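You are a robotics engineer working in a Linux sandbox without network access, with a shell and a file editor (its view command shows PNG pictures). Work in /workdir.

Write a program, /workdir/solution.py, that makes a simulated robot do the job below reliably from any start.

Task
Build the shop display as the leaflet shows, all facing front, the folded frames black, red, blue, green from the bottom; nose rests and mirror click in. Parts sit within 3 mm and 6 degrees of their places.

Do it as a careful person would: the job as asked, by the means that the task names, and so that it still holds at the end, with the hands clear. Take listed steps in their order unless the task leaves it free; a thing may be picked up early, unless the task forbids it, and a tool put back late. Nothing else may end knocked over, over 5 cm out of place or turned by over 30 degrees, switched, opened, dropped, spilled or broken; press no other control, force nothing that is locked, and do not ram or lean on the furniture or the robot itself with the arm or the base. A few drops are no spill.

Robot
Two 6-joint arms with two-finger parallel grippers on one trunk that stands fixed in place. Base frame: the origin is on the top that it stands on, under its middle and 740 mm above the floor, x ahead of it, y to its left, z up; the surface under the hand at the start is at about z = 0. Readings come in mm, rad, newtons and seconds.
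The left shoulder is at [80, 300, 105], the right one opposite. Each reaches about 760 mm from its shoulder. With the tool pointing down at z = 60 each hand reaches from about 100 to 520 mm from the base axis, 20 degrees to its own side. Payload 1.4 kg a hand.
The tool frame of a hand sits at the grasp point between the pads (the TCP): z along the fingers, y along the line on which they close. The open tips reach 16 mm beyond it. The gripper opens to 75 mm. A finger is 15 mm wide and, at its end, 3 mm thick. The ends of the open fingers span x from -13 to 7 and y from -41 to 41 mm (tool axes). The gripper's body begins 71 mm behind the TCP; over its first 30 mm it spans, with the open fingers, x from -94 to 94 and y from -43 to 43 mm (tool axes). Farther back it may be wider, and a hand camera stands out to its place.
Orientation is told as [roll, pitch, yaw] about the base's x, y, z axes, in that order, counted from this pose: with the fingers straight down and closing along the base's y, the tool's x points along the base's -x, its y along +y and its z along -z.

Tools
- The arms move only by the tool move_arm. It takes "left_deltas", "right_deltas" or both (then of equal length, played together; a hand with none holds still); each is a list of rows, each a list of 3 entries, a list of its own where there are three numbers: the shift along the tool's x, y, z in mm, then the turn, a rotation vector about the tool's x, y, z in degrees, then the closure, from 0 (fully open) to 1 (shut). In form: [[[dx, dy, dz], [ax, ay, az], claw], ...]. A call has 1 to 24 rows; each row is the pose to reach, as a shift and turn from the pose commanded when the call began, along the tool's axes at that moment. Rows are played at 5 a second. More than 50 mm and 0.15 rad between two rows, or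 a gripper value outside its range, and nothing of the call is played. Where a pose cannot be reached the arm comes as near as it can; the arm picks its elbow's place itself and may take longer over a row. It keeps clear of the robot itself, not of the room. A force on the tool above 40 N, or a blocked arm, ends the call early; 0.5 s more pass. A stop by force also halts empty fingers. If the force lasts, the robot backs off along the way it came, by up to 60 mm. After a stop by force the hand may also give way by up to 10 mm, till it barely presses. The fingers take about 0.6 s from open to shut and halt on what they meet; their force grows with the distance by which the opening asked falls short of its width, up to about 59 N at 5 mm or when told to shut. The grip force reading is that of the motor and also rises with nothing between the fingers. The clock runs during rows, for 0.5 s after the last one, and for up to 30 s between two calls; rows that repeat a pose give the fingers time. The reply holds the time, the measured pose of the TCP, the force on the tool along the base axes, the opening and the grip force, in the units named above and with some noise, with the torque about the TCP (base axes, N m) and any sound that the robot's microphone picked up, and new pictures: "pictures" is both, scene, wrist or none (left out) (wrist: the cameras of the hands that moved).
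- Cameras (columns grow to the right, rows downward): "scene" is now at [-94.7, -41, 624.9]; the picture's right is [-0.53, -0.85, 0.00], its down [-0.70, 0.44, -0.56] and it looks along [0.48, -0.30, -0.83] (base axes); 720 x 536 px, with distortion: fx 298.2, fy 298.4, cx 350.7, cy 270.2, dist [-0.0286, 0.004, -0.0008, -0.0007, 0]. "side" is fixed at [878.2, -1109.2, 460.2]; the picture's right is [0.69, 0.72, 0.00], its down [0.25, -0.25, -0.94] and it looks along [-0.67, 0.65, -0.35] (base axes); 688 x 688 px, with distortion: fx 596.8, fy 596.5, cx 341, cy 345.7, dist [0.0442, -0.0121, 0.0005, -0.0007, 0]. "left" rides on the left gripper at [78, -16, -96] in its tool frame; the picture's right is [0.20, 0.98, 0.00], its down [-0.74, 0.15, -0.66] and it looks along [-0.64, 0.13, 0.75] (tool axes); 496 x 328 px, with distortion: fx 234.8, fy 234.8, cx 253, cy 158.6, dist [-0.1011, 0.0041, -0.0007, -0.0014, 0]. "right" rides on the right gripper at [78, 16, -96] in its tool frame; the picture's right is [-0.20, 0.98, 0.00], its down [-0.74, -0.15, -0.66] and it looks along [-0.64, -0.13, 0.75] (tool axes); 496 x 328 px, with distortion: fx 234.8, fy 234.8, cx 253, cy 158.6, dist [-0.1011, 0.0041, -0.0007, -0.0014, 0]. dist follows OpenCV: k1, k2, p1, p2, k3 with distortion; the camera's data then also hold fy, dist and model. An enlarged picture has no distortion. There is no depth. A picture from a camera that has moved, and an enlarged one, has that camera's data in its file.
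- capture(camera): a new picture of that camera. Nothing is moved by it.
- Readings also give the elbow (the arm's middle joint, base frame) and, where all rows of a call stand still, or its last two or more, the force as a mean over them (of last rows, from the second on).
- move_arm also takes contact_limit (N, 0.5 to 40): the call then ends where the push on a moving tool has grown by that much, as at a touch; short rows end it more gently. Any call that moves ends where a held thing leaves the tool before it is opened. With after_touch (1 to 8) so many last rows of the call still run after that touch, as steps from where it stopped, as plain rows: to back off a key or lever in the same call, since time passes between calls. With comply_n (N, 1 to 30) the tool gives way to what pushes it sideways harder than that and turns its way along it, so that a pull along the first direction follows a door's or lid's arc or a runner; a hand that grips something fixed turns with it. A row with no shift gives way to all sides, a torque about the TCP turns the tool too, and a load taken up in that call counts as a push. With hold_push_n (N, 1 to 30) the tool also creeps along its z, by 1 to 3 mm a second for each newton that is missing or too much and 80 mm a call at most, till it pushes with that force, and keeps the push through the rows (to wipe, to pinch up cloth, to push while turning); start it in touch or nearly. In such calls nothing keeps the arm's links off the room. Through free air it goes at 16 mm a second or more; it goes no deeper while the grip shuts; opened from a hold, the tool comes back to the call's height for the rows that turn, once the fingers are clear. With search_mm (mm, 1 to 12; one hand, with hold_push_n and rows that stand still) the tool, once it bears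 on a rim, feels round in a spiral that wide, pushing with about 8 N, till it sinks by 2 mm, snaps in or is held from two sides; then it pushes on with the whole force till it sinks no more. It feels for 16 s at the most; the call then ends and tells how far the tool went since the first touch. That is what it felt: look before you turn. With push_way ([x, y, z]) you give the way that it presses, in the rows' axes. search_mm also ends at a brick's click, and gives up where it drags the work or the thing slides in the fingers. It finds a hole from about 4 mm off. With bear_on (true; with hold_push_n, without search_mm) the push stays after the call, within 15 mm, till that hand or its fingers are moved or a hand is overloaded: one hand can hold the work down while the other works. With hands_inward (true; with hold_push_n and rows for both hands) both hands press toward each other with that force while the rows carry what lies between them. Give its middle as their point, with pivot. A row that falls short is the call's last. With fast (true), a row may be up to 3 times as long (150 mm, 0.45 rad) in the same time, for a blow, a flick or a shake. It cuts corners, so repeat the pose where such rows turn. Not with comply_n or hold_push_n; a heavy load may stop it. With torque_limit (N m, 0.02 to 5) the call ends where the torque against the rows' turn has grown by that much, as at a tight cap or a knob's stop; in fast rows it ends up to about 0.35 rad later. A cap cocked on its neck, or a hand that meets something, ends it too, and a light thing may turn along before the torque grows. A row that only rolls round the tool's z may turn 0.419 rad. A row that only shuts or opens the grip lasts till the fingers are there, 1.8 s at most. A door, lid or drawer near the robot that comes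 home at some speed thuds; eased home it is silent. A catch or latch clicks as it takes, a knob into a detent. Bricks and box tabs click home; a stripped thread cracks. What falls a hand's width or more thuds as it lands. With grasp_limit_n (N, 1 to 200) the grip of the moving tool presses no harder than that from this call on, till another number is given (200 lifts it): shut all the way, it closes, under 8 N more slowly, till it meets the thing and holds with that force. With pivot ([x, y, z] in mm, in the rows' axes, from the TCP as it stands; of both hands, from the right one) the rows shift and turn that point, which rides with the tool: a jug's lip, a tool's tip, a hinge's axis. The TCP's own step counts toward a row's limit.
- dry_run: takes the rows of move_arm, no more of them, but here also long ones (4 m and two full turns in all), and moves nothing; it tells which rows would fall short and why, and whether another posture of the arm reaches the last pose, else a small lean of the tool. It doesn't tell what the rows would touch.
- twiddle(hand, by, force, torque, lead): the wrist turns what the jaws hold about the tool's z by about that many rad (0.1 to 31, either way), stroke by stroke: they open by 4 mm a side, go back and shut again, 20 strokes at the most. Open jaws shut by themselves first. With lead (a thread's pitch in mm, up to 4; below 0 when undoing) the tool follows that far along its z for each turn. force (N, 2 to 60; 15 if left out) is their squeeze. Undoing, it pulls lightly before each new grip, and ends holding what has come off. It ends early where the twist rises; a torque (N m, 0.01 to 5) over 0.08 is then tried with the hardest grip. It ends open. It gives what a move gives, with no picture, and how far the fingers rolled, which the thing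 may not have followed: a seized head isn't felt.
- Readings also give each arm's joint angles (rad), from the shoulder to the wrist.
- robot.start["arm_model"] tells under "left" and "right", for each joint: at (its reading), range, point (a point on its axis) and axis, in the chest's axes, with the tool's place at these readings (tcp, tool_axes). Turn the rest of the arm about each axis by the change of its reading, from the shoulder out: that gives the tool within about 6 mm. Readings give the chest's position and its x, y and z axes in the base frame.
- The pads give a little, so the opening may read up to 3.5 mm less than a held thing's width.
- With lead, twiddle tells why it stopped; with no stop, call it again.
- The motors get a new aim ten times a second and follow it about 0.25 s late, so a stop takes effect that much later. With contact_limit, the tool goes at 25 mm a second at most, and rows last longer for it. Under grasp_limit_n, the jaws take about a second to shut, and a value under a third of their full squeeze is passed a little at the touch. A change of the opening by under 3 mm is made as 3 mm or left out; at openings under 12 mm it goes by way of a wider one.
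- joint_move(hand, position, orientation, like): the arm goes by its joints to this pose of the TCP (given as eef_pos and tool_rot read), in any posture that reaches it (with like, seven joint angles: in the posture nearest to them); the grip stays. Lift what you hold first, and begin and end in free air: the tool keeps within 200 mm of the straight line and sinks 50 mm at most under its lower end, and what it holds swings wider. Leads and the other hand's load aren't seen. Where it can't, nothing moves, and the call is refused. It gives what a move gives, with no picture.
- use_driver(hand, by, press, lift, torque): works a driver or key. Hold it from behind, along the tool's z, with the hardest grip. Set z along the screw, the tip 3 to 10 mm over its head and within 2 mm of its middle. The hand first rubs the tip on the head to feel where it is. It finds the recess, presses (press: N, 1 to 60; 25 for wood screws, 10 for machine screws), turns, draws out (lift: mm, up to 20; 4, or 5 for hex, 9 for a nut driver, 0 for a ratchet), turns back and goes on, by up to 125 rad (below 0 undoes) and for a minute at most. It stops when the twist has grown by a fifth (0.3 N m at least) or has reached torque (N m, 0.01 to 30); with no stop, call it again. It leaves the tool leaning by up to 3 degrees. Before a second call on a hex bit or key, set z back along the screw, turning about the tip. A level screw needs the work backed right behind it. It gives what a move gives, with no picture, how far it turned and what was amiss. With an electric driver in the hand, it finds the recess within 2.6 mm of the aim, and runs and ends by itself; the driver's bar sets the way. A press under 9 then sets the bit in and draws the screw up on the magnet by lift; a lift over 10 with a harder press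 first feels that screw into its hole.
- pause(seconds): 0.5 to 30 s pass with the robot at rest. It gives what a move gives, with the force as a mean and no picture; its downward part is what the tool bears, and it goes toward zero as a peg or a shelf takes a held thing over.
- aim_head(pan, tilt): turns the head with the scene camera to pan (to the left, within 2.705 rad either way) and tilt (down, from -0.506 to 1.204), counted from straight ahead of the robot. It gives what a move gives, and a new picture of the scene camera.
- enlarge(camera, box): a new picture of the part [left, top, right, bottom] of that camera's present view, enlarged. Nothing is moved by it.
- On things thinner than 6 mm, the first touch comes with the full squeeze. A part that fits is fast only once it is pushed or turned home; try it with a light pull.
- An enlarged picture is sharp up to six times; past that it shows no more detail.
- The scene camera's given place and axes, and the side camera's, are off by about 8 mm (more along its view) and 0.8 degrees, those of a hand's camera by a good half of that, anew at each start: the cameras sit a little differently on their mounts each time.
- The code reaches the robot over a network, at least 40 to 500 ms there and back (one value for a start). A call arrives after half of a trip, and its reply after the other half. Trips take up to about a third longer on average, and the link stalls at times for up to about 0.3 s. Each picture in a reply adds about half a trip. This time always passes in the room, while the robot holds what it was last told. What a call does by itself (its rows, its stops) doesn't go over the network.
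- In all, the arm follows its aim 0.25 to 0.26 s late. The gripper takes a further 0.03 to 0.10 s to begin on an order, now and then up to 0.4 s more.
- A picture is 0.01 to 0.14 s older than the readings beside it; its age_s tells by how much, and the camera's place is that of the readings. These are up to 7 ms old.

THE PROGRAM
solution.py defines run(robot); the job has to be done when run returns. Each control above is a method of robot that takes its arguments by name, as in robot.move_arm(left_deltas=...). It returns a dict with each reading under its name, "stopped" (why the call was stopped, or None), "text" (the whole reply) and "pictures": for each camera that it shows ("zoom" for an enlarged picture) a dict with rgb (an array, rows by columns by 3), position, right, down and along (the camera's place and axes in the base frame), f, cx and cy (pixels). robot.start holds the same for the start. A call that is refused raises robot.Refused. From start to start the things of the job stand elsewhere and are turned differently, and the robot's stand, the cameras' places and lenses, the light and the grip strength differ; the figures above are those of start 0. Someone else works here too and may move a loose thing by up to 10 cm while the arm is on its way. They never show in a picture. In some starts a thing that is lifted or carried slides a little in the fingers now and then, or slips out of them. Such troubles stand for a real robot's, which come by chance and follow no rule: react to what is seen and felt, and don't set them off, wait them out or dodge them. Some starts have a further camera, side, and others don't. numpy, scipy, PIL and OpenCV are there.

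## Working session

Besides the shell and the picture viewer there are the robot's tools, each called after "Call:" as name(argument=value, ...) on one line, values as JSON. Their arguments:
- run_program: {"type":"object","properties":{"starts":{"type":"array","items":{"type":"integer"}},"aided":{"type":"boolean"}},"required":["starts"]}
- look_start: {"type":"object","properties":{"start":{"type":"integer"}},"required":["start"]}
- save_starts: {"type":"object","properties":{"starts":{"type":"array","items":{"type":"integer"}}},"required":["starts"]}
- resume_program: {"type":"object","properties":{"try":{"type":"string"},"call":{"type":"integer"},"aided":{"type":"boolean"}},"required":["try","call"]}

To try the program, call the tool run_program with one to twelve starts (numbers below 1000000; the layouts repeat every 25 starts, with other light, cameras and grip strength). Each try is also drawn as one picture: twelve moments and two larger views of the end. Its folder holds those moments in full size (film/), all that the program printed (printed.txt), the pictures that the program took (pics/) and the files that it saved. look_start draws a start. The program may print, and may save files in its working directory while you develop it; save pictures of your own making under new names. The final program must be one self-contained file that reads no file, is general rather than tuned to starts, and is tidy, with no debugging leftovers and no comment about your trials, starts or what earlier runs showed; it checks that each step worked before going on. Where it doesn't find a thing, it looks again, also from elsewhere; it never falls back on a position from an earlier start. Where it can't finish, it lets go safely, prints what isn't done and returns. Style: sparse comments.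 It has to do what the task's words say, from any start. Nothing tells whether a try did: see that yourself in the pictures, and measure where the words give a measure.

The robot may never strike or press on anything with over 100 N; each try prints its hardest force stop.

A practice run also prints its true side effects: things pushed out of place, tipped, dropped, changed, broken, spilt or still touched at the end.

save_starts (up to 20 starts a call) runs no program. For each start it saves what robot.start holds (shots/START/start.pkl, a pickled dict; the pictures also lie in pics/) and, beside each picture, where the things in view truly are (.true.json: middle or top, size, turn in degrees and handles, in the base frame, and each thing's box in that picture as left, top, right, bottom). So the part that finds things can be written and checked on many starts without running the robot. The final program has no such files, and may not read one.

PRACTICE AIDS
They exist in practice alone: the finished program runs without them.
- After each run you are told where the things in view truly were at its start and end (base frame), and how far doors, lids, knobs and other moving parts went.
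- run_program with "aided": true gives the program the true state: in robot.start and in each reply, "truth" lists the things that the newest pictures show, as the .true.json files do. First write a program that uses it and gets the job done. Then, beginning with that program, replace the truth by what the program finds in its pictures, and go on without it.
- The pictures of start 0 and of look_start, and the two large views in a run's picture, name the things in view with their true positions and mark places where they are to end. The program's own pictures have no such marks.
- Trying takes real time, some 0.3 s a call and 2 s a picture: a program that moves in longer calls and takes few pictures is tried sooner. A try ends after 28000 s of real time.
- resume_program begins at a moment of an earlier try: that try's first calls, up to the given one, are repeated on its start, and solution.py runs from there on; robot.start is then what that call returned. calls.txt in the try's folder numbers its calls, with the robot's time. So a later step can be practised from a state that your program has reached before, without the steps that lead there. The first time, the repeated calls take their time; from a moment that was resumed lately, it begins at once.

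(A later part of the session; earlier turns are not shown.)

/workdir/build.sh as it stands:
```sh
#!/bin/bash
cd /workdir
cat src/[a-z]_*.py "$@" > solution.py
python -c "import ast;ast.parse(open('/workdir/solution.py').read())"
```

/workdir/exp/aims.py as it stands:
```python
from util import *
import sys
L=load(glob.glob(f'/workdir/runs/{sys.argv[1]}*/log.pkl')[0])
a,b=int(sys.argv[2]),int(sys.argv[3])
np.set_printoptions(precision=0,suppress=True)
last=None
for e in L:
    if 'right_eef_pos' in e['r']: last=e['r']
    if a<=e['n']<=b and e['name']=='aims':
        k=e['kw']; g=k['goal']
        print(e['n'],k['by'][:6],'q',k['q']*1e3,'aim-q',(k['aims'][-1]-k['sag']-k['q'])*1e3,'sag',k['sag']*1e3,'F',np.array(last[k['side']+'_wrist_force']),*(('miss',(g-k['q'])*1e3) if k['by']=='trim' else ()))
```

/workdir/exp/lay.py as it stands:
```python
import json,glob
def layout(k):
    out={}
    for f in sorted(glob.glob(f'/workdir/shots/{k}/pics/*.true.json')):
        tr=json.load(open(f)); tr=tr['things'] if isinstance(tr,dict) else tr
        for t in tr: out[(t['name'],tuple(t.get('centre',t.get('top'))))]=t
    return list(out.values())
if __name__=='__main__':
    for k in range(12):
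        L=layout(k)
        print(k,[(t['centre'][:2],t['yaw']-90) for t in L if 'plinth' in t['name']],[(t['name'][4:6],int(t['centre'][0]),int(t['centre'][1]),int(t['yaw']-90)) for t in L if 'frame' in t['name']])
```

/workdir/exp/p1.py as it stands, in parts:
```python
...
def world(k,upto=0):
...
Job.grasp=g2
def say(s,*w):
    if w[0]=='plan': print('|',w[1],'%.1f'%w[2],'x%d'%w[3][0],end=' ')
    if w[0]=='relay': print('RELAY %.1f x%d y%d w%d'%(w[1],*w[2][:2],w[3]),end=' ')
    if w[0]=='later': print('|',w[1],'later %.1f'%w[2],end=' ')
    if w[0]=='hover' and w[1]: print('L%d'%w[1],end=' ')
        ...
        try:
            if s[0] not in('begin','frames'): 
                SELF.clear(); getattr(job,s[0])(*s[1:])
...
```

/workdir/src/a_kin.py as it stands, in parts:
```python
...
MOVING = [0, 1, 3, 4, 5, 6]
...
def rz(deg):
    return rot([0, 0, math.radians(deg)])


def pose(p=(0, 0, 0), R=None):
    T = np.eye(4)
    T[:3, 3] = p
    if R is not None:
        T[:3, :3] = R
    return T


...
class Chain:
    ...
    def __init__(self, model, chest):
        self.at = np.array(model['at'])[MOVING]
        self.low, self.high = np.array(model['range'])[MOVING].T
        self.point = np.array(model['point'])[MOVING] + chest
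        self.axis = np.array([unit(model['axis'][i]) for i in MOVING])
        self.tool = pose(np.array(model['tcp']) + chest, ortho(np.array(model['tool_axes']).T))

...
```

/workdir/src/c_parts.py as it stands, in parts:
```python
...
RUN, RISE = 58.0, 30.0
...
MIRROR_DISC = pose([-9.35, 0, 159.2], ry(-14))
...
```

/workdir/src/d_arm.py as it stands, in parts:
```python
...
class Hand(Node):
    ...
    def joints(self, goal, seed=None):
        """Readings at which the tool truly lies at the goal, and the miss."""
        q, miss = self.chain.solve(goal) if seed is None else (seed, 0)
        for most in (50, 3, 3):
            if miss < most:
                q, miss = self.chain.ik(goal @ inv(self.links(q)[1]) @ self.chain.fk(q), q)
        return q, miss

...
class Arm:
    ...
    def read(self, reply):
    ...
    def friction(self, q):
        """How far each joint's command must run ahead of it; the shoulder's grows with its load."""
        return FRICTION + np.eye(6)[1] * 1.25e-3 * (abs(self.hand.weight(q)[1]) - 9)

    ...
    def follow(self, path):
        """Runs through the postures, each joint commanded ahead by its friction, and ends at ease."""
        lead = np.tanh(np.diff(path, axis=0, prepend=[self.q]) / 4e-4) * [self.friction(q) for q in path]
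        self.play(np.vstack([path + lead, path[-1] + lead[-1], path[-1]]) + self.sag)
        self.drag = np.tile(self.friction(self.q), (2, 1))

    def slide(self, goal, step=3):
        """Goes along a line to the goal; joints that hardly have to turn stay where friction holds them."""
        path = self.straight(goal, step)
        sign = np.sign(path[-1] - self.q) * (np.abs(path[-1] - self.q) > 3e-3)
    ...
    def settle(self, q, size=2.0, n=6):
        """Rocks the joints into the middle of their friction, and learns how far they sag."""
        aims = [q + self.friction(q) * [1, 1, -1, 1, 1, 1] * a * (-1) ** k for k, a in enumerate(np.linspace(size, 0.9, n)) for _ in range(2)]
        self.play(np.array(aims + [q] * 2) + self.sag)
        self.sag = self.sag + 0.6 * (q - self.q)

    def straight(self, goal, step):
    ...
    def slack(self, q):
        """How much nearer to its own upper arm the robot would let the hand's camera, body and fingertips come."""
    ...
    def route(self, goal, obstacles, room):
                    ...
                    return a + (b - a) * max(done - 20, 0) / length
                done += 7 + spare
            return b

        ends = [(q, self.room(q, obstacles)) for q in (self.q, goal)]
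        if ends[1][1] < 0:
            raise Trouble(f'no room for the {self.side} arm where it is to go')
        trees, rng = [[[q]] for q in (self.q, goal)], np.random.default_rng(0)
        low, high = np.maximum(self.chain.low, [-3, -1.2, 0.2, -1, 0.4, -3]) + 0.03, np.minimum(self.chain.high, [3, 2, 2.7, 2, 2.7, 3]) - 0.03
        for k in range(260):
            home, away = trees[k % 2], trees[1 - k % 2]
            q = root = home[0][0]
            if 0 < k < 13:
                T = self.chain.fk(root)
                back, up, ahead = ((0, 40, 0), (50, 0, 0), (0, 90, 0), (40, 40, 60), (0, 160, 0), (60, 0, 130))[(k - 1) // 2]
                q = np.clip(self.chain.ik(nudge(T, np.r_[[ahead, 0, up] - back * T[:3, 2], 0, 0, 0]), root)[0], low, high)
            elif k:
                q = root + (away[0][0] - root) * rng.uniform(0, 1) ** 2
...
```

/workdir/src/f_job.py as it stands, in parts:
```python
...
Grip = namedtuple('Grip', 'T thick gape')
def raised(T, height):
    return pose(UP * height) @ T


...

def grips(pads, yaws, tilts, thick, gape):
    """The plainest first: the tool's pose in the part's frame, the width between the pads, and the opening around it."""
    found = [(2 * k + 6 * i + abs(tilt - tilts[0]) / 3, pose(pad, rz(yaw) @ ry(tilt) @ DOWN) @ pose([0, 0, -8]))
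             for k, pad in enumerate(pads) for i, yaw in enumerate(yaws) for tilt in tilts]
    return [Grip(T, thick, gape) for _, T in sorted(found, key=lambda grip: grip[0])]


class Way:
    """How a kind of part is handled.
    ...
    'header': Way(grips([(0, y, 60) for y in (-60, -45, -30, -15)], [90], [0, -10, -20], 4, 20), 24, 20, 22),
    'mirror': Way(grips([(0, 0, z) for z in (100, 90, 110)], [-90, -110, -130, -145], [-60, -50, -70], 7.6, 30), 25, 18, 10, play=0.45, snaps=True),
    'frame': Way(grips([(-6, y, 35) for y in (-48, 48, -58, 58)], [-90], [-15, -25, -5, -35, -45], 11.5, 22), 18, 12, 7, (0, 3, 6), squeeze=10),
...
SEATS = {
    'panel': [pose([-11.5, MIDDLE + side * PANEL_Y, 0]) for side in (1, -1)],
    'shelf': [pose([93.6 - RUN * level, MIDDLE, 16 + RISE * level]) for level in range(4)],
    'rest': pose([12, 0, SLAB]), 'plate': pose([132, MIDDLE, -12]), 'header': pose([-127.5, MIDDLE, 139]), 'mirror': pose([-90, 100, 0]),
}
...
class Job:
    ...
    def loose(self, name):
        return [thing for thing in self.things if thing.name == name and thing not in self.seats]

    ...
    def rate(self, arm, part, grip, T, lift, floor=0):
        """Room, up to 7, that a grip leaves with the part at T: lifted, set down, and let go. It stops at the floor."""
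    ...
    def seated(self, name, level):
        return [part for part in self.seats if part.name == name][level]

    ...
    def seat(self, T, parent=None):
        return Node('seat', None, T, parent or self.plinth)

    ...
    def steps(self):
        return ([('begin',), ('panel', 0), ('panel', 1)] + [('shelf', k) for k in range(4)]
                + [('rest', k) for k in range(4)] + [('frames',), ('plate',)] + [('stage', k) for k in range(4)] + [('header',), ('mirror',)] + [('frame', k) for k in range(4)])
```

View /workdir/tmp/m.png

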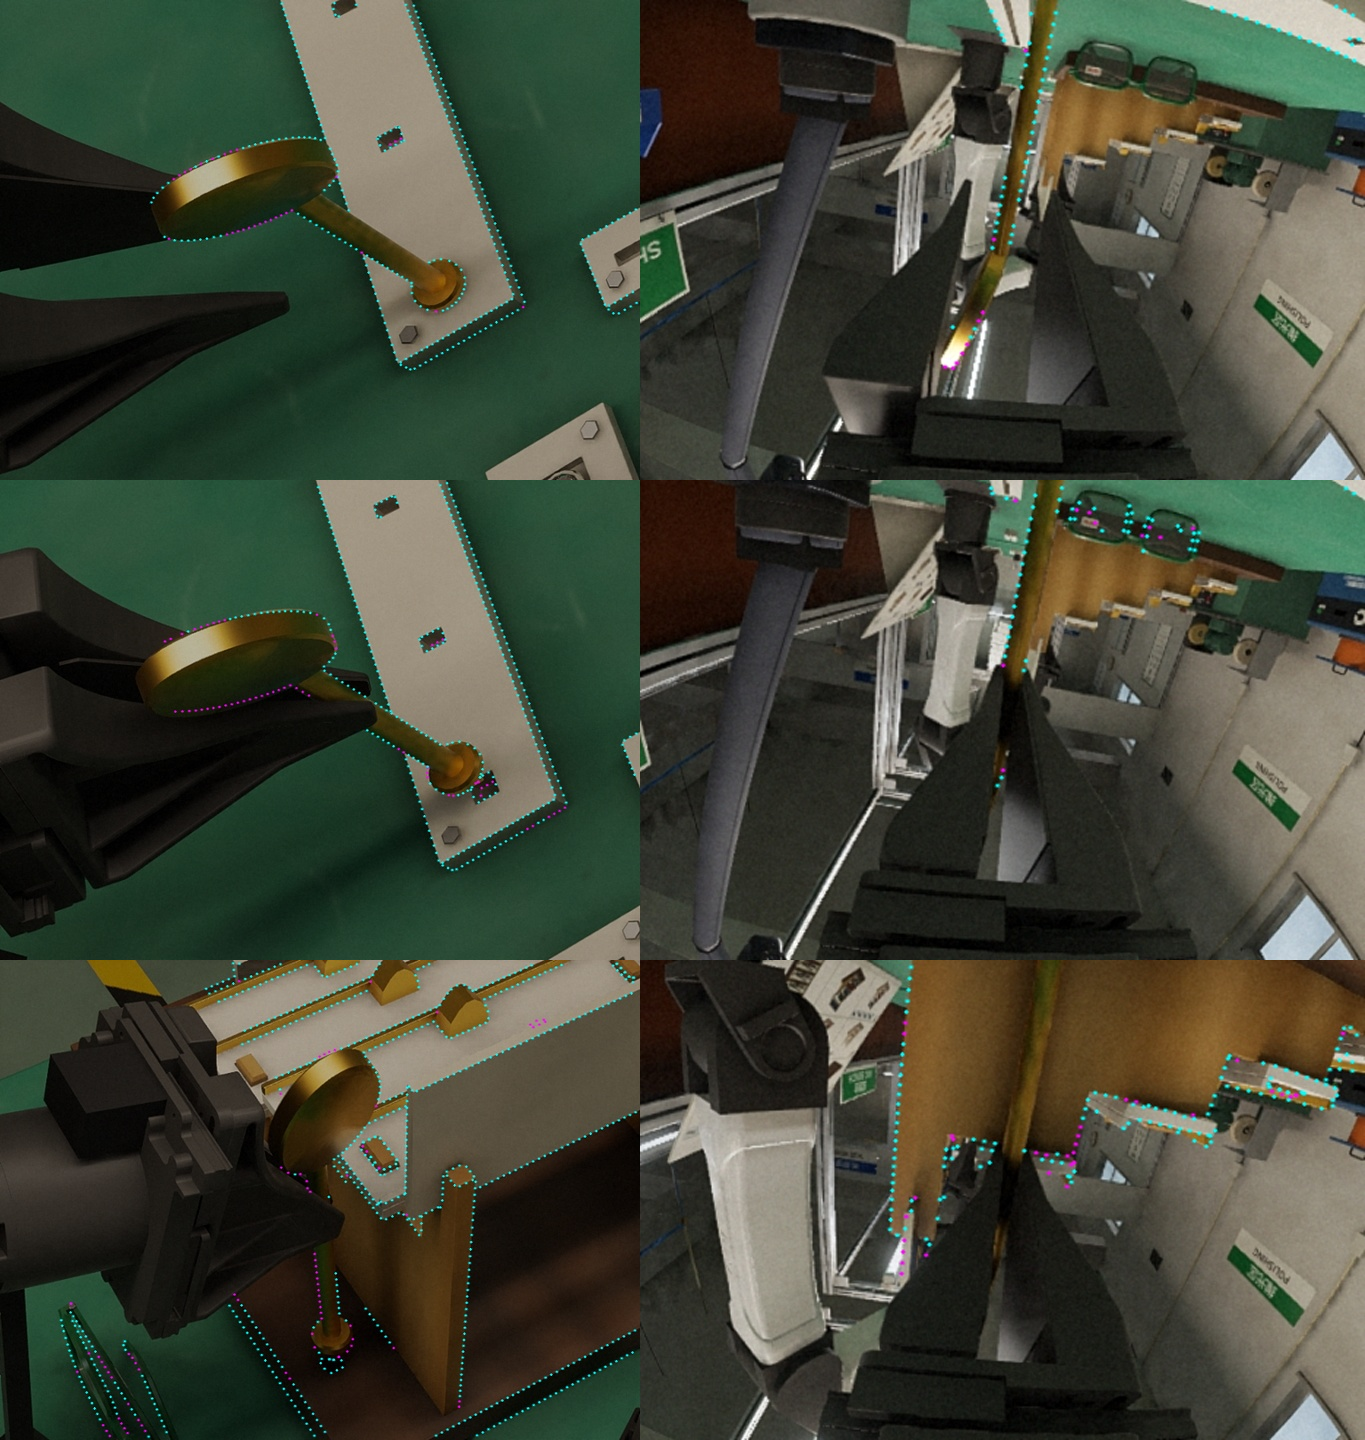

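```bash
cd /workdir && python - <<'E'
s=open('src/a_kin.py').read()
s=s.replace("""        self.low, self.high = np.array(model['range'])[MOVING].T
""","""        low, high = np.array(model['range'])[MOVING].T
        self.low, self.high = np.maximum(low, [-2, -1.3, 0.2, -1, 0.65, -3]), np.minimum(high, [2, 2, 2.55, 2, 2.5, 3])
""")
open('src/a_kin.py','w').write(s)
s=open('src/d_arm.py').read()
s=s.replace("""        low, high = np.maximum(self.chain.low, [-3, -1.2, 0.2, -1, 0.4, -3]) + 0.03, np.minimum(self.chain.high, [3, 2, 2.7, 2, 2.7, 3]) - 0.03
""","""        low, high = self.chain.low + 0.03, self.chain.high - 0.03
""")
s=s.replace("""        self.drag = np.tile(self.friction(self.q), (2, 1))

    def slide""","""        self.drag = np.tile(self.friction(self.q), (2, 1))
        if (np.abs(path[-1] - self.q) > self.drag[0] + 0.02).any():
            self.aim = None

    def slide""")
s=s.replace("""        self.sag = self.sag + 0.6 * (q - self.q)
""","""        self.sag = np.clip(self.sag + 0.6 * (q - self.q), -0.02, 0.02)
""")
open('src/d_arm.py','w').write(s)
s=open('src/f_job.py').read()
s=s.replace('''def grips(pads, yaws, tilts, thick, gape):''','''def grips(pads, yaws, tilts, thick, gape, frame=np.eye(4)):''')
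s=s.replace("return [Grip(T, thick, gape) for","return [Grip(frame @ T, thick, gape) for")
s=s.replace("Way(grips([(0, 0, z) for z in (100, 90, 110)], [-90, -110, -130, -145], [-60, -50, -70], 7.6, 30), 25, 18, 10, play=0.45, snaps=True)",
"Way(grips([(0, 2, 22), (0, 8, 16)], [-90], [-20, -30, -40, -50], 7.4, 22, MIRROR_DISC), 25, 18, 10, play=0.5, snaps=True)")
open('src/f_job.py','w').write(s)
s=open('exp/p1.py').read()
s=s.replace("            if s[0] not in('begin','frames')","            if s[0] not in('begin','frames') and not skip(job,s)")
s=s.replace("ALL=[]\n","""ALL=[]
import os
def skip(job,s):
    if not os.environ.get('ONLY') or s[0] in os.environ['ONLY']: return False
    k=s[0]
    if k in('panel','shelf','rest','plate','header','mirror'):
        p=job.loose(k)[0]; T=SEATS[k][s[1]] if k in('panel','shelf') else SEATS[k]
        p.parent,p.T=job.seated('shelf',s[1]) if k=='rest' else job.plinth,T; job.seats[p]=job.seat(T,p.parent)
    return True
""")
s=s.replace("def say(s,*w):\n","def say(s,*w):\n    if w[0]=='hover' and os.environ.get('ONLY'): print(s.right.q if s.right.load else s.left.q,end=' ')\n    if w[0]=='closed' and os.environ.get('ONLY'): print(s.right.q,s.left.q,end=' ')\n")
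open('exp/p1.py','w').write(s)
E
cd exp; ONLY=mirror python p1.py 0 1 2 9 7 11 0,260,-313,6 0,320,-345,-6 | grep -v '^  [0-9]'
```

```text
0 [ 316. -324.] 0
| mirror 7.0 x140 l(-15,2,181)w-90t-40 [-1.    0.    1.5   1.4   1.57  0.  ] [ 1.36 -0.71  2.11  1.    1.62 -0.32] [ 1.32  0.63  0.72  1.02  1.59 -0.35] 
1 [ 313. -344.] 0
| mirror 7.0 x140 l(-13,8,175)w-90t-40 [-1.    0.    1.5   1.4   1.57  0.  ] [ 1.34 -0.74  2.14  1.    1.61 -0.33] [ 1.33  0.72  0.6   1.06  1.6  -0.34] 
2 [ 272. -322.] -4
| mirror 7.0 x140 l(-15,2,181)w-90t-40 [-1.    0.    1.5   1.4   1.57  0.  ] [ 1.36 -0.71  2.11  1.    1.62 -0.32] [ 1.38  0.52  0.91  0.95  1.59 -0.35] 
9 [ 266. -331.] -1
| mirror 7.0 x140 l(-15,2,181)w-90t-40 [-1.    0.    1.5   1.4   1.57  0.  ] [ 1.36 -0.71  2.11  1.    1.62 -0.32] [ 1.43  0.6   0.78  1.    1.65 -0.28] 
7 [ 285. -322.] 6
| mirror 7.0 x140 
   !! no clear way for the right arm
        [0.01 0.44 1.29 1.42 1.56 0.01] m0.11(J4) upper-header:-22.3 upper-panel:-0.0
        [-1.    0.    1.5   1.4   1.57  0.  ] m0.14(J4) 
[4s]l(-15,2,181)w-90t-40 [-1.    0.    1.5   1.4   1.57  0.  ] [ 1.36 -0.71  2.1   1.    1.62 -0.31] [ 1.43  0.68  0.64  1.07  1.74 -0.18] 
11 [ 285. -345.] -1
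| mirror 7.0 x140 
   !! no clear way for the right arm
        [0.01 0.44 1.29 1.42 1.56 0.01] m0.11(J4) upper-header:-18.9 upper-panel:-1.3
        [-1.    0.    1.5   1.4   1.57  0.  ] m0.14(J4) 
[5s]l(-15,2,181)w-90t-40 [-1.    0.    1.5   1.4   1.57  0.  ] [ 1.36 -0.71  2.11  1.    1.62 -0.32] [ 1.39  0.74  0.54  1.1   1.63 -0.31] 
0 [ 260. -313.] 6
| mirror 7.0 x140 
   !! no clear way for the right arm
        [0.01 0.44 1.29 1.42 1.56 0.01] m0.11(J4) upper-header:-28.3 upper-panel:-0.5 upper-shelf:15.3
        [-1.    0.    1.5   1.4   1.57  0.  ] m0.14(J4) 
[5s]l(-15,2,181)w-90t-40 [-1.    0.    1.5   1.4   1.57  0.  ] [ 1.36 -0.71  2.11  1.    1.62 -0.32] [ 1.49  0.59  0.78  1.02  1.77 -0.14] 
0 [ 320. -345.] -6
| mirror 7.0 x140 l(-15,2,181)w-90t-40 [-1.    0.    1.5   1.4   1.57  0.  ] [ 1.36 -0.71  2.11  1.    1.62 -0.32] [ 1.28  0.75  0.51  1.11  1.49 -0.46] 
```

```bash
cd /workdir && cat > dev.json <<'E'
{"stop": 99, "from": "/workdir/runs/016_start0/ckpt_18_call665.pkl", "patch": "for a in job.rig.arms: a.chain.low, a.chain.high = np.maximum(a.chain.low, [-2, -1.3, 0.2, -1, 0.65, -3]), np.minimum(a.chain.high, [2, 2, 2.55, 2, 2.5, 3]); a.aim=None"}
E
./build.sh exp/dev.py
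```

```text
(no output)
```

Call:
resume_program(try="016_start0", call=665, aided=true)

```text
start 0: the program ran to its end; ended at 1869 s after 317 calls; force stops 0; side effects: cd mirror is still touched; picture: runs/022_start0/film.png
truly, at the start (base frame, mm): display plinth middle [316.0, -324.0, 10.0], turned 90.0 degrees; stepped side panel middle [283.0, -558.0, 91.0], turned 90.0 degrees; stepped side panel middle [283.0, -502.0, 91.0], turned 90.0 degrees; display shelf middle [400.0, -73.0, 6.0], turned 90.0 degrees; new square frame middle [275.0, -717.0, 21.0], turned 95.0 degrees; display shelf middle [336.0, -60.0, 6.0], turned 90.0 degrees; new oval frame middle [434.0, -629.0, 20.0], turned 92.0 degrees; display shelf middle [274.0, -72.0, 6.0], turned 89.0 degrees; new round frame middle [227.0, -694.0, 23.0], turned 79.0 degrees; display shelf middle [193.0, -58.0, 6.0], turned 88.0 degrees; new square frame middle [362.0, -717.0, 21.0], turned 94.0 degrees; header board middle [115.0, -65.0, 38.0], turned 90.0 degrees; name plate middle [115.0, -685.0, 21.0], turned 90.0 degrees; nose rest middle [205.0, 95.0, 20.0], turned 90.0 degrees; nose rest middle [270.0, 95.0, 20.0], turned 90.0 degrees; nose rest middle [335.0, 95.0, 20.0], turned 90.0 degrees
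truly, at the end (base frame, mm): display plinth middle [316.0, -324.0, 10.0], turned 90.0 degrees; stepped side panel middle [304.0, -422.0, 95.0], turned 90.0 degrees; stepped side panel middle [305.0, -256.0, 95.0], turned 90.0 degrees; display shelf middle [410.0, -340.0, 42.0], turned 90.0 degrees; new square frame middle [275.0, -717.0, 21.0], turned 95.0 degrees; display shelf middle [352.0, -339.0, 72.0], turned 90.0 degrees; new oval frame middle [434.0, -629.0, 20.0], turned 92.0 degrees; display shelf middle [294.0, -339.0, 102.0], turned 90.0 degrees; new round frame middle [227.0, -694.0, 23.0], turned 79.0 degrees; display shelf middle [236.0, -339.0, 132.0], turned 90.0 degrees; new square frame middle [240.0, -132.0, 21.0], turned -179.0 degrees; header board middle [189.0, -339.0, 194.0], turned 90.0 degrees; name plate middle [448.0, -341.0, 25.0], turned 90.0 degrees; nose rest middle [306.0, -339.0, 108.0], turned 89.0 degrees; nose rest middle [364.0, -339.0, 78.0], turned 89.0 degrees; nose rest middle [237.0, -338.0, 138.0], turned 88.0 degrees
failed
```

```bash
cd /workdir && cat > exp/say.sh <<'E'
#!/bin/bash
# say.sh RUN [from] : compact log; looks show only the least firm bodies
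python - "$@" <<'P'
import sys,glob,re
d=glob.glob('/workdir/runs/%s*'%sys.argv[1])[0]; a=int(sys.argv[2]) if len(sys.argv)>2 else 0; b=int(sys.argv[3]) if len(sys.argv)>3 else 9999
cur=''; n=0
for l in open(d+'/say.txt'):
    w=l.split()
    if w and w[0].isdigit(): n=int(w[0])
    if not a<=n<=b: continue
    if len(w)>2 and w[1] in('plan','grasp'): cur=w[2][:6]
    if len(w)>1 and w[1]=='look':
        it=re.findall(r'(\w+) ?:(\d+)/(\d+)',l)
        print(n,'  look',' '.join('%s:%s/%s'%i for i in it if int(i[1])<50 or (i[0]==cur and cur not in('shelf','rest','panel'))))
    else: print(l.rstrip()[:200])
P
E
chmod +x exp/say.sh; exp/say.sh 022
```

```text
665 == 18 mirror
665 plan mirror 7.00 [149.43  94.37  13.57]
672   look mirror:59/130
677   look mirror:55/132
683 grasp mirror [-1.0 0.6 0.1 | 0.2 0.7 0.7]
684 closed 8.20
688   look mirror:61/136
688 held [-3.4 -2.9 -0.3 | -1.0 1.1 -0.6]
694   look mirror:57/91 green:45/104
707   look mirror:51/89 green:49/110
719   look mirror:58/89 green:45/103
728 hover 0 [0. 0.] [-0.3 -2.2 6.5 | 0.7 1.8 1.0] [0.79 0.78 0.8 ]
729 dipped [ 0.38 -0.47 -2.78] [-0.2 -1.   3.4]
730 lowered [1.0 -2.9 7.1 | -0.7 -0.2 0.1] [ 0.6 -5.1  2.8]
738   look mirror:51/87 green:45/105
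748   look mirror:52/84 green:45/101
757 hover 0 [0.   0.75] [1.4 -3.5 4.9 | 1.0 3.0 0.8] [0.8  0.79 0.82]
758 dipped [-2.97  9.18 -2.79] [-0.1 -0.9  3.6]
759 lowered [0.7 -1.1 8.2 | -0.6 -0.3 0.1] [ 0.6 -4.2  5.2]
770   look mirror:52/86 green:44/101
782   look mirror:45/89
791 hover 0 [0.   0.75] [-14.2 4.6 -25.1 | -1.8 -2.8 0.6] [0.89 0.92 0.83]
794 dipped [14.9  -8.91 15.84] [-1.6  4.2 -1.9]
807   look mirror:56/70
816 hover 0 [0.   0.75] [4.8 -1.3 -7.4 | -1.9 -3.2 1.2] [0.79 0.72 0.76]
818 dipped [12.35 -4.98  1.11] [-0.8  1.4 -0.1]
831   look mirror:46/82 green:49/106
843   look mirror:51/82
855   look mirror:42/79
858   look mirror:56/80
867 hover 0 [0.   0.75] [11.4 -4.2 -6.5 | -1.4 -2.8 0.1] [0.81 0.74 0.75]
869 dipped [ 8.84 -4.09  2.8 ] [-1.5  1.4 -0.5]
882   look mirror:52/89 green:49/116
891 hover 0 [0.   0.75] [-7.1 3.2 -32.2 | -2.5 -7.2 -0.1] [0.79 0.79 0.72]
893 dipped [ 11.76 -12.6    2.8 ] [-1.1  0.5  0. ]
906   look mirror:44/89
909   look mirror:45/91 green:49/116
921   look mirror:57/86
933   look mirror:63/77
942 hover 0 [0.   0.75] [9.9 -1.7 -5.4 | -0.1 -1.8 -0.6] [0.74 0.7  0.66]
944 dipped [ 7.21 -2.97  0.79] [-0.3  3.2  0.5]
953   look mirror:48/90 green:49/108
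962 hover 0 [0.   0.75] [9.5 0.3 -5.9 | -0.1 -2.4 -0.3] [0.7  0.7  0.65]
963 dipped [ 5.12 -0.84  1.04] [-0.9  3.2 -0.3]
970   look mirror:49/85 green:49/109
979 hover 0 [0.   0.75] [-7.4 7.4 -28.2 | -1.2 -6.5 -0.7] [0.79 0.75 0.64]
981 dipped [  9.58 -10.02   0.99] [-0.2  3.   0.5]
982 Traceback (most recent call last):
  File "solution.py", line 1915, in run
    getattr(job, step[0])(*step[1:])
    ~~~~~~~~~~~~~~~~~~~~~^^^^^^^^^^^
  File "solution.py", line 1805, in mirror
    self.fit(self.left, self.loose('mirror'), self.seat(SEATS['mirror']))
    ~~~~~~~~^^^^^^^^^^^^^^^^^^^^^^^^^^^^^^^^^^^^^^^^^^^^^^^^^^^^^^^^^^^^^
  File "solution.py", line 1732, in fit
    self.place(arm, part, seat)
    ~~~~~~~~~~^^^^^^^^^^^^^^^^^
  File "solution.py", line 1695, in place
    self.insert(arm, part, seat)
    ~~~~~~~~~~~^^^^^^^^^^^^^^^^^
  File "solution.py", line 1679, in insert
    raise Trouble(f'the {part.name} does not go in')
<run_path>.Trouble: the mirror does not go in
```

```bash
cd /workdir/exp && python aims.py 022 688 740 | sed 's/\. / /g; s/\.\]/]/g; s/  */ /g' | cut -c1-170; cat > lk.py <<'E'
import cv2,numpy as np,sys,glob
d=glob.glob(f'/workdir/runs/{sys.argv[1]}*')[0]
ims=[cv2.imread(f'{d}/look_{int(n):04d}.jpg') for n in sys.argv[2:]]
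w=max(i.shape[1] for i in ims)
cv2.imwrite('/workdir/tmp/m.png',np.vstack([cv2.copyMakeBorder(i,0,0,0,w-i.shape[1],0) for i in ims]))
E
python lk.py 022 688 719
```

```text
689 follow q [1278 827 314 1319 1550 -374] aim-q [ -2 43 -73 42 -2 -17] sag [-0 -0 -6 0 -2 2] F [-1 1 -1]
691 settle q [1277 811 380 1297 1546 -374] aim-q [ 1 16 -66 23 3 -1] sag [-0 -0 -6 0 -2 2] F [-0 -0 0]
695 slide q [1278 721 588 1178 1546 -387] aim-q [ -1 -32 22 -29 0 -14] sag [ 0 10 -20 14 -0 1] F [ 2 -6 4]
696 trim q [1278 731 574 1185 1548 -396] aim-q [-0 18 12 -7 -2 -8] sag [ 0 10 -20 14 -0 1] F [ 0 -0 2] miss [-0 -5 -5 -7 -2 3]
697 trim q [1279 750 538 1202 1548 -387] aim-q [ -1 3 33 -18 -0 8] sag [ 0 10 -20 14 -0 1] F [-2 5 -2] miss [ -1 -18 18 -18 -0 -3]
698 trim q [1279 738 545 1197 1550 -389] aim-q [ 0 27 0 5 -1 -16] sag [ 0 10 -20 14 -0 1] F [ 0 -1 1] miss [ 0 10 -19 5 -1 -6]
699 trim q [1281 759 524 1205 1549 -391] aim-q [ -1 5 25 -8 0 -13] sag [ 0 10 -20 14 -0 1] F [-0 -0 2] miss [ -1 -15 10 -8 0 -1]
700 trim q [1279 754 531 1208 1548 -400] aim-q [ 2 13 10 -3 1 -10] sag [ 0 10 -20 14 -0 1] F [-2 4 -2] miss [ 2 -4 -9 -3 1 3]
701 trim q [1281 765 510 1218 1550 -393] aim-q [ -2 3 21 -10 -1 9] sag [ 0 10 -20 14 -0 1] F [-0 5 -3] miss [ -2 -12 6 -10 -1 -1]
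702 trim q [1280 764 506 1218 1550 -396] aim-q [ 1 8 11 -1 -0 -13] sag [ 0 10 -20 14 -0 1] F [-1 3 -2] miss [ 1 -3 -7 -1 -0 -1]
703 trim q [1281 763 506 1220 1550 -391] aim-q [-2 10 7 -1 0 7] sag [ 0 10 -20 14 -0 1] F [-0 2 -1] miss [-2 -0 -8 -1 0 -2]
704 trim q [1281 759 508 1229 1548 -401] aim-q [ 1 3 -0 -10 2 -10] sag [ 0 10 -20 14 -0 1] F [-1 -2 1] miss [ 1 3 -12 -10 2 2]
708 trim q [1281 787 457 1246 1548 -386] aim-q [ -0 -3 26 -17 -0 5] sag [ 0 10 -20 14 -0 1] F [-1 1 -1] miss [ -0 -13 18 -17 -0 -4]
709 trim q [1281 772 489 1239 1548 -391] aim-q [ 0 24 -32 7 -0 -12] sag [ 0 10 -20 14 -0 1] F [-0 0 1] miss [ 0 18 -44 7 -0 -1]
710 trim q [1282 774 454 1243 1549 -391] aim-q [-1 19 12 -4 -1 -0] sag [ 0 10 -20 14 -0 1] F [1 0 0] miss [-1 9 4 -4 -1 -0]
711 trim q [1281 799 442 1257 1550 -393] aim-q [ 1 2 18 -13 -1 -12] sag [ 0 10 -20 14 -0 1] F [-2 6 -2] miss [ 1 -12 8 -13 -1 -0]
712 trim q [1280 803 424 1273 1548 -393] aim-q [ 1 -4 15 -16 2 12] sag [ 0 10 -20 14 -0 1] F [1 1 1] miss [ 1 -4 2 -16 2 5]
713 trim q [1282 805 410 1275 1550 -382] aim-q [-2 18 1 -2 -2 3] sag [ 0 10 -20 14 -0 1] F [-1 2 -1] miss [ -2 9 -13 -2 -2 -6]
714 trim q [1282 797 438 1267 1550 -394] aim-q [ 0 31 -34 8 1 -9] sag [ 0 10 -20 14 -0 1] F [1 0 1] miss [ 0 18 -44 8 1 3]
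715 trim q [1281 788 440 1262 1550 -396] aim-q [ 1 36 -25 5 -1 11] sag [ 0 10 -20 14 -0 1] F [-0 1 -0] miss [ 1 20 -30 5 -1 4]
716 trim q [1281 820 389 1276 1550 -386] aim-q [ -0 5 29 -14 0 6] sag [ 0 10 -20 14 -0 1] F [-1 1 -0] miss [ -0 -16 28 -14 0 -2]
720 trim q [1280 826 361 1295 1548 -387] aim-q [ 1 -5 28 -19 2 -15] sag [ 0 10 -20 14 -0 1] F [ 0 -1 1] miss [ 1 -5 28 -19 2 -4]
721 trim q [1280 848 346 1309 1550 -391] aim-q [ -1 6 14 -13 -3 -13] sag [ 0 10 -20 14 -0 1] F [-1 3 -2] miss [ -1 -11 8 -13 -3 -0]
722 trim q [1281 840 361 1302 1552 -391] aim-q [ -1 23 -23 6 -1 10] sag [ 0 10 -20 14 -0 1] F [ 1 -1 5] miss [ -1 10 -32 6 -1 3]
723 trim q [1283 856 314 1314 1552 -384] aim-q [ -2 4 32 -12 0 3] sag [ 0 10 -20 14 -0 1] F [-0 1 0] miss [ -2 -13 27 -12 0 -5]
724 trim q [1283 848 342 1311 1552 -394] aim-q [ -0 20 -13 4 -1 -14] sag [ 0 10 -20 14 -0 1] F [-0 2 -1] miss [ -0 7 -22 4 -1 -2]
725 trim q [1283 866 284 1334 1552 -393] aim-q [ 0 1 47 -23 1 -1] sag [ 0 10 -20 14 -0 1] F [ 0 -0 -0] miss [ 0 -15 42 -23 1 -1]
726 trim q [1283 859 328 1316 1552 -395] aim-q [ -0 26 -37 18 -0 -14] sag [ 0 10 -20 14 -0 1] F [-0 -0 2] miss [ -0 14 -46 18 -0 -1]
727 trim q [1285 857 318 1323 1552 -394] aim-q [-1 14 4 -7 -0 -1] sag [ 0 10 -20 14 -0 1] F [-0 1 1] miss [-1 -2 -1 -7 -0 -1]
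728 trim q [1285 850 347 1305 1552 -403] aim-q [ -1 27 -39 19 -0 -12] sag [ 0 10 -20 14 -0 1] F [ 0 1 -1] miss [ -1 12 -43 19 -0 1]
729 dip q [1285 880 293 1326 1553 -403] aim-q [ 0 -9 54 -22 -1 -0] sag [ 0 10 -20 14 -0 1] F [-0 -1 3]
730 slide q [1278 682 684 1096 1548 -389] aim-q [ -7 -31 43 -35 -11 5] sag [ 0 10 -20 14 -0 1] F [ 1 -5 3]
731 dip q [1279 682 681 1098 1548 -389] aim-q [ -1 -30 3 -2 0 0] sag [ 0 10 -20 14 -0 1] F [-0 1 -2]
732 dip q [1279 682 656 1117 1548 -389] aim-q [ -0 -35 25 -19 0 -0] sag [ 0 10 -20 14 -0 1] F [ 0 -2 1]
733 dip q [1279 682 644 1129 1548 -389] aim-q [ -0 -40 12 -12 0 -0] sag [ 0 10 -20 14 -0 1] F [ 1 -1 -1]
734 trim q [1281 687 656 1131 1552 -393] aim-q [ -2 17 -6 -2 -4 -14] sag [ 0 10 -20 14 -0 1] F [-2 5 -4] miss [-2 -2 -7 -2 -4 -1]
735 trim q [1281 686 646 1132 1550 -393] aim-q [ 0 1 -2 -1 2 -0] sag [ 0 10 -20 14 -0 1] F [-0 3 -4] miss [ 0 1 0 -1 2 -0]
739 trim q [1283 714 589 1148 1551 -393] aim-q [ -2 -1 43 -16 -1 10] sag [ 0 10 -20 14 -0 1] F [-1 1 -1] miss [ -2 -19 45 -16 -1 3]
740 trim q [1284 713 594 1159 1552 -393] aim-q [ -1 11 14 -10 -0 0] sag [ 0 10 -20 14 -0 1] F [-0 -2 1] miss [ -1 -3 12 -10 -0 0]
```

View /workdir/tmp/m.png

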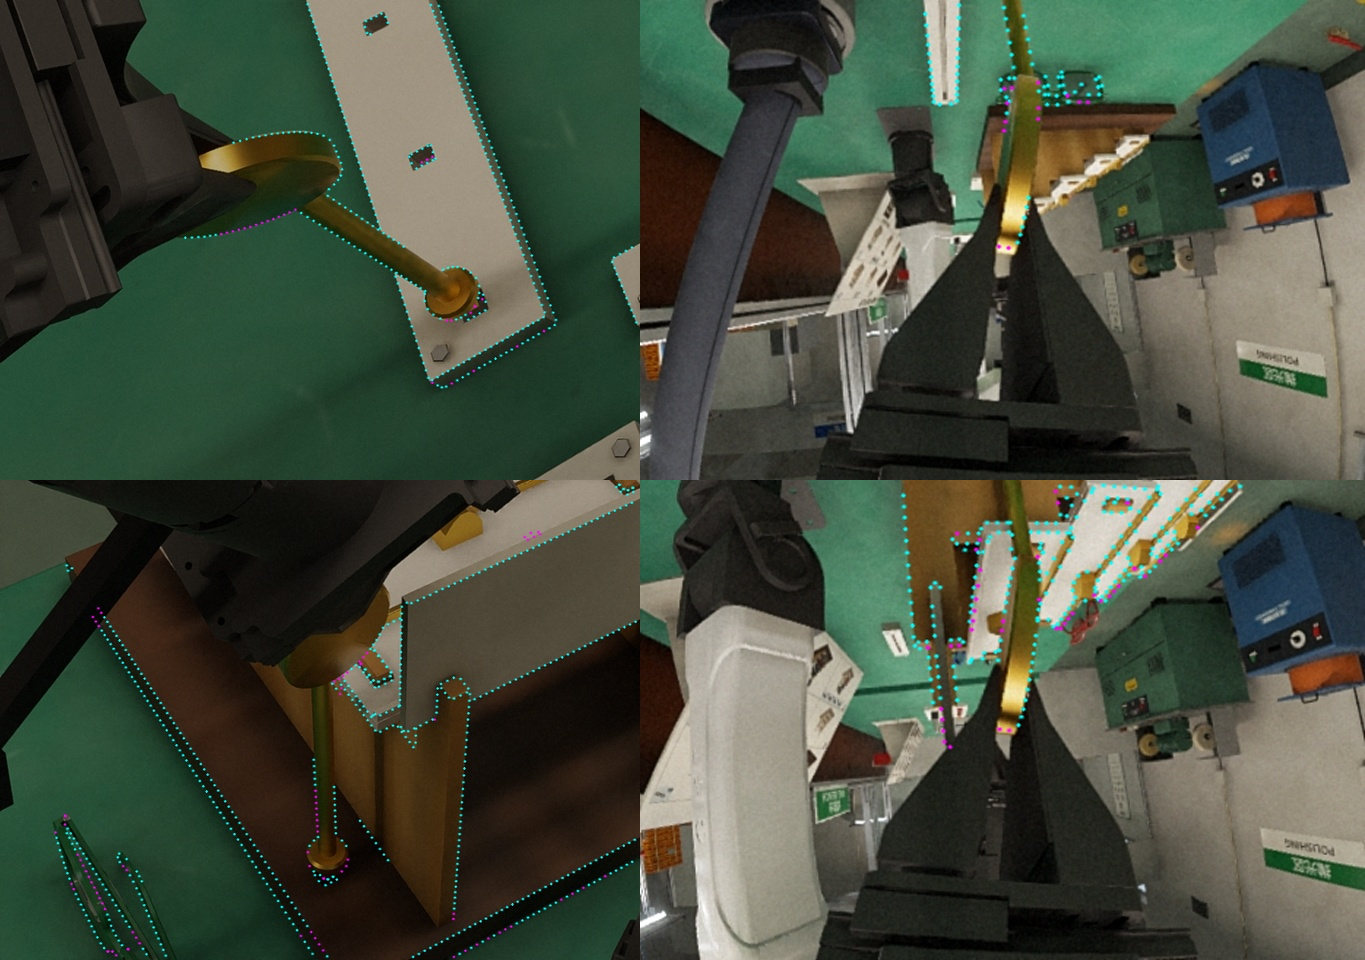

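```bash
cd /workdir && sed -i 's/\[-2, -1.3, 0.2, -1, 0.65, -3\]/[-2, -1.3, 0.55, -1, 0.65, -3]/' src/a_kin.py && cd exp && cat > p11.py <<'E'
import os; os.environ['ONLY']='mirror'
from p1 import *
opts=[('disc',p,-90,t,grips([p],[-90],[t],7.4,22,MIRROR_DISC)[0]) for p in [(0,2,22),(0,8,12),(0,9,0),(0,6,-14)] for t in (-40,-50,-60,-70)]
opts+=[('stem',z,y,t,grips([(0,0,z)],[y],[t],7.6,24)[0]) for z in (100,114) for y in (-70,-90,-110,-130,-150) for t in (-50,-60,-70)]
jobs=[]
for p in [(316,-345,0),(266,-320,-5),(290,-345,6)]:
    job=world(0); job.plinth.parent.T=pose([p[0],p[1],0],rz(p[2]))
    for s in job.steps():
        if s[0] in('panel','shelf','rest','plate','header'): skip(job,s)
    jobs.append(job)
for *d,g in opts:
    job=jobs[0]; a=job.left; m=job.loose('mirror')[0]
    r=job.rate(a,m,g,m.world(),18,-99); q,_=a.hand.joints(m.world()@g.T)
    if r<0.5: continue
    out='%s pick %.1f %s sl%.0f |'%(d,r,q[1:],a.slack(q))
    for job in jobs:
        m=job.loose('mirror')[0]; T=job.plinth.world()@SEATS['mirror']
        q,_=a.hand.joints(raised(T,15)@g.T); out+=' %.1f J3 %.2f J5 %.1f;'%(job.rate(job.left,m,g,T,12.5,-99),q[2],q[4])
    print(out)
E
python p11.py
```

```text
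['disc', (0, 2, 22), -90, -40] pick 7.0 [-0.71  2.11  1.    1.62 -0.32] sl61 | -20.7 J3 0.55 J5 1.6; 7.0 J3 0.91 J5 1.6; -36.6 J3 0.55 J5 1.7;
['disc', (0, 2, 22), -90, -50] pick 7.0 [-0.88  2.24  0.86  1.49 -0.38] sl51 | 7.0 J3 1.00 J5 1.5; 7.0 J3 1.28 J5 1.5; 7.0 J3 0.94 J5 1.7;
['disc', (0, 2, 22), -90, -60] pick 7.0 [-1.04  2.38  0.74  1.31 -0.43] sl37 | 7.0 J3 1.35 J5 1.4; 7.0 J3 1.56 J5 1.4; 7.0 J3 1.32 J5 1.6;
['disc', (0, 2, 22), -90, -70] pick 5.0 [-1.18  2.51  0.61  1.05 -0.46] sl26 | 7.0 J3 1.60 J5 1.4; 7.0 J3 1.79 J5 1.3; 7.0 J3 1.60 J5 1.6;
['disc', (0, 8, 12), -90, -40] pick 7.0 [-0.75  2.16  0.98  1.6  -0.34] sl54 | 3.2 J3 0.55 J5 1.6; 7.0 J3 1.02 J5 1.6; -12.2 J3 0.55 J5 1.7;
['disc', (0, 8, 12), -90, -50] pick 7.0 [-0.91  2.29  0.86  1.46 -0.4 ] sl43 | 7.0 J3 1.10 J5 1.5; 7.0 J3 1.36 J5 1.5; 7.0 J3 1.05 J5 1.7;
['disc', (0, 8, 12), -90, -60] pick 7.0 [-1.07  2.42  0.74  1.25 -0.46] sl28 | 7.0 J3 1.42 J5 1.4; 7.0 J3 1.63 J5 1.4; 7.0 J3 1.40 J5 1.6;
['disc', (0, 8, 12), -90, -70] pick 0.9 [-1.21  2.55  0.63  0.97 -0.5 ] sl18 | 7.0 J3 1.66 J5 1.3; 7.0 J3 1.85 J5 1.3; 7.0 J3 1.66 J5 1.6;
['disc', (0, 9, 0), -90, -40] pick 7.0 [-0.77  2.21  0.95  1.58 -0.36] sl48 | 7.0 J3 0.69 J5 1.6; 7.0 J3 1.09 J5 1.6; 6.5 J3 0.57 J5 1.7;
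['disc', (0, 9, 0), -90, -50] pick 7.0 [-0.93  2.34  0.83  1.44 -0.42] sl36 | 7.0 J3 1.16 J5 1.5; 7.0 J3 1.41 J5 1.5; 7.0 J3 1.13 J5 1.7;
['disc', (0, 9, 0), -90, -60] pick 7.0 [-1.09  2.46  0.72  1.22 -0.48] sl21 | 7.0 J3 1.46 J5 1.4; 7.0 J3 1.67 J5 1.4; 7.0 J3 1.45 J5 1.6;
['disc', (0, 6, -14), -90, -40] pick 7.0 [-0.77  2.27  0.89  1.57 -0.37] sl43 | 7.0 J3 0.76 J5 1.6; 7.0 J3 1.14 J5 1.6; 7.0 J3 0.68 J5 1.7;
['disc', (0, 6, -14), -90, -50] pick 7.0 [-0.94  2.4   0.78  1.42 -0.44] sl29 | 7.0 J3 1.20 J5 1.5; 7.0 J3 1.45 J5 1.5; 7.0 J3 1.17 J5 1.7;
['disc', (0, 6, -14), -90, -60] pick 3.8 [-1.1   2.52  0.67  1.2  -0.49] sl17 | 7.0 J3 1.49 J5 1.4; 7.0 J3 1.70 J5 1.4; 7.0 J3 1.49 J5 1.6;
['stem', 100, -90, -50] pick 5.0 [-0.82  2.51  0.68  1.07 -0.48] sl14 | -0.3 J3 1.22 J5 1.3; -0.3 J3 1.47 J5 1.3; -0.3 J3 1.27 J5 1.5;
['stem', 100, -110, -50] pick 7.0 [-0.58  2.38  0.9   0.78 -1.  ] sl58 | 7.0 J3 0.97 J5 1.0; 7.0 J3 1.27 J5 1.0; 7.0 J3 1.12 J5 1.1;
['stem', 100, -130, -50] pick 5.4 [-0.3   2.2   1.23  0.69 -1.57] sl108 | -33.7 J3 0.55 J5 0.8; 7.0 J3 0.78 J5 0.8; 7.0 J3 0.69 J5 0.9;
['stem', 114, -70, -50] pick 1.8 [-0.91  2.5   0.66  1.54 -0.03] sl7 | 6.8 J3 1.22 J5 1.6; 6.8 J3 1.48 J5 1.6; 6.8 J3 1.19 J5 1.8;
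['stem', 114, -90, -50] pick 7.0 [-0.81  2.45  0.73  1.07 -0.48] sl19 | 7.0 J3 1.16 J5 1.3; 7.0 J3 1.42 J5 1.3; 7.0 J3 1.21 J5 1.5;
['stem', 114, -110, -50] pick 7.0 [-0.58  2.33  0.96  0.78 -1.  ] sl61 | 7.0 J3 0.90 J5 1.0; 7.0 J3 1.21 J5 1.0; 7.0 J3 1.06 J5 1.1;
['stem', 114, -130, -50] pick 5.4 [-0.31  2.15  1.29  0.69 -1.57] sl110 | -47.3 J3 0.55 J5 0.8; 7.0 J3 0.67 J5 0.8; 4.4 J3 0.55 J5 0.9;
```

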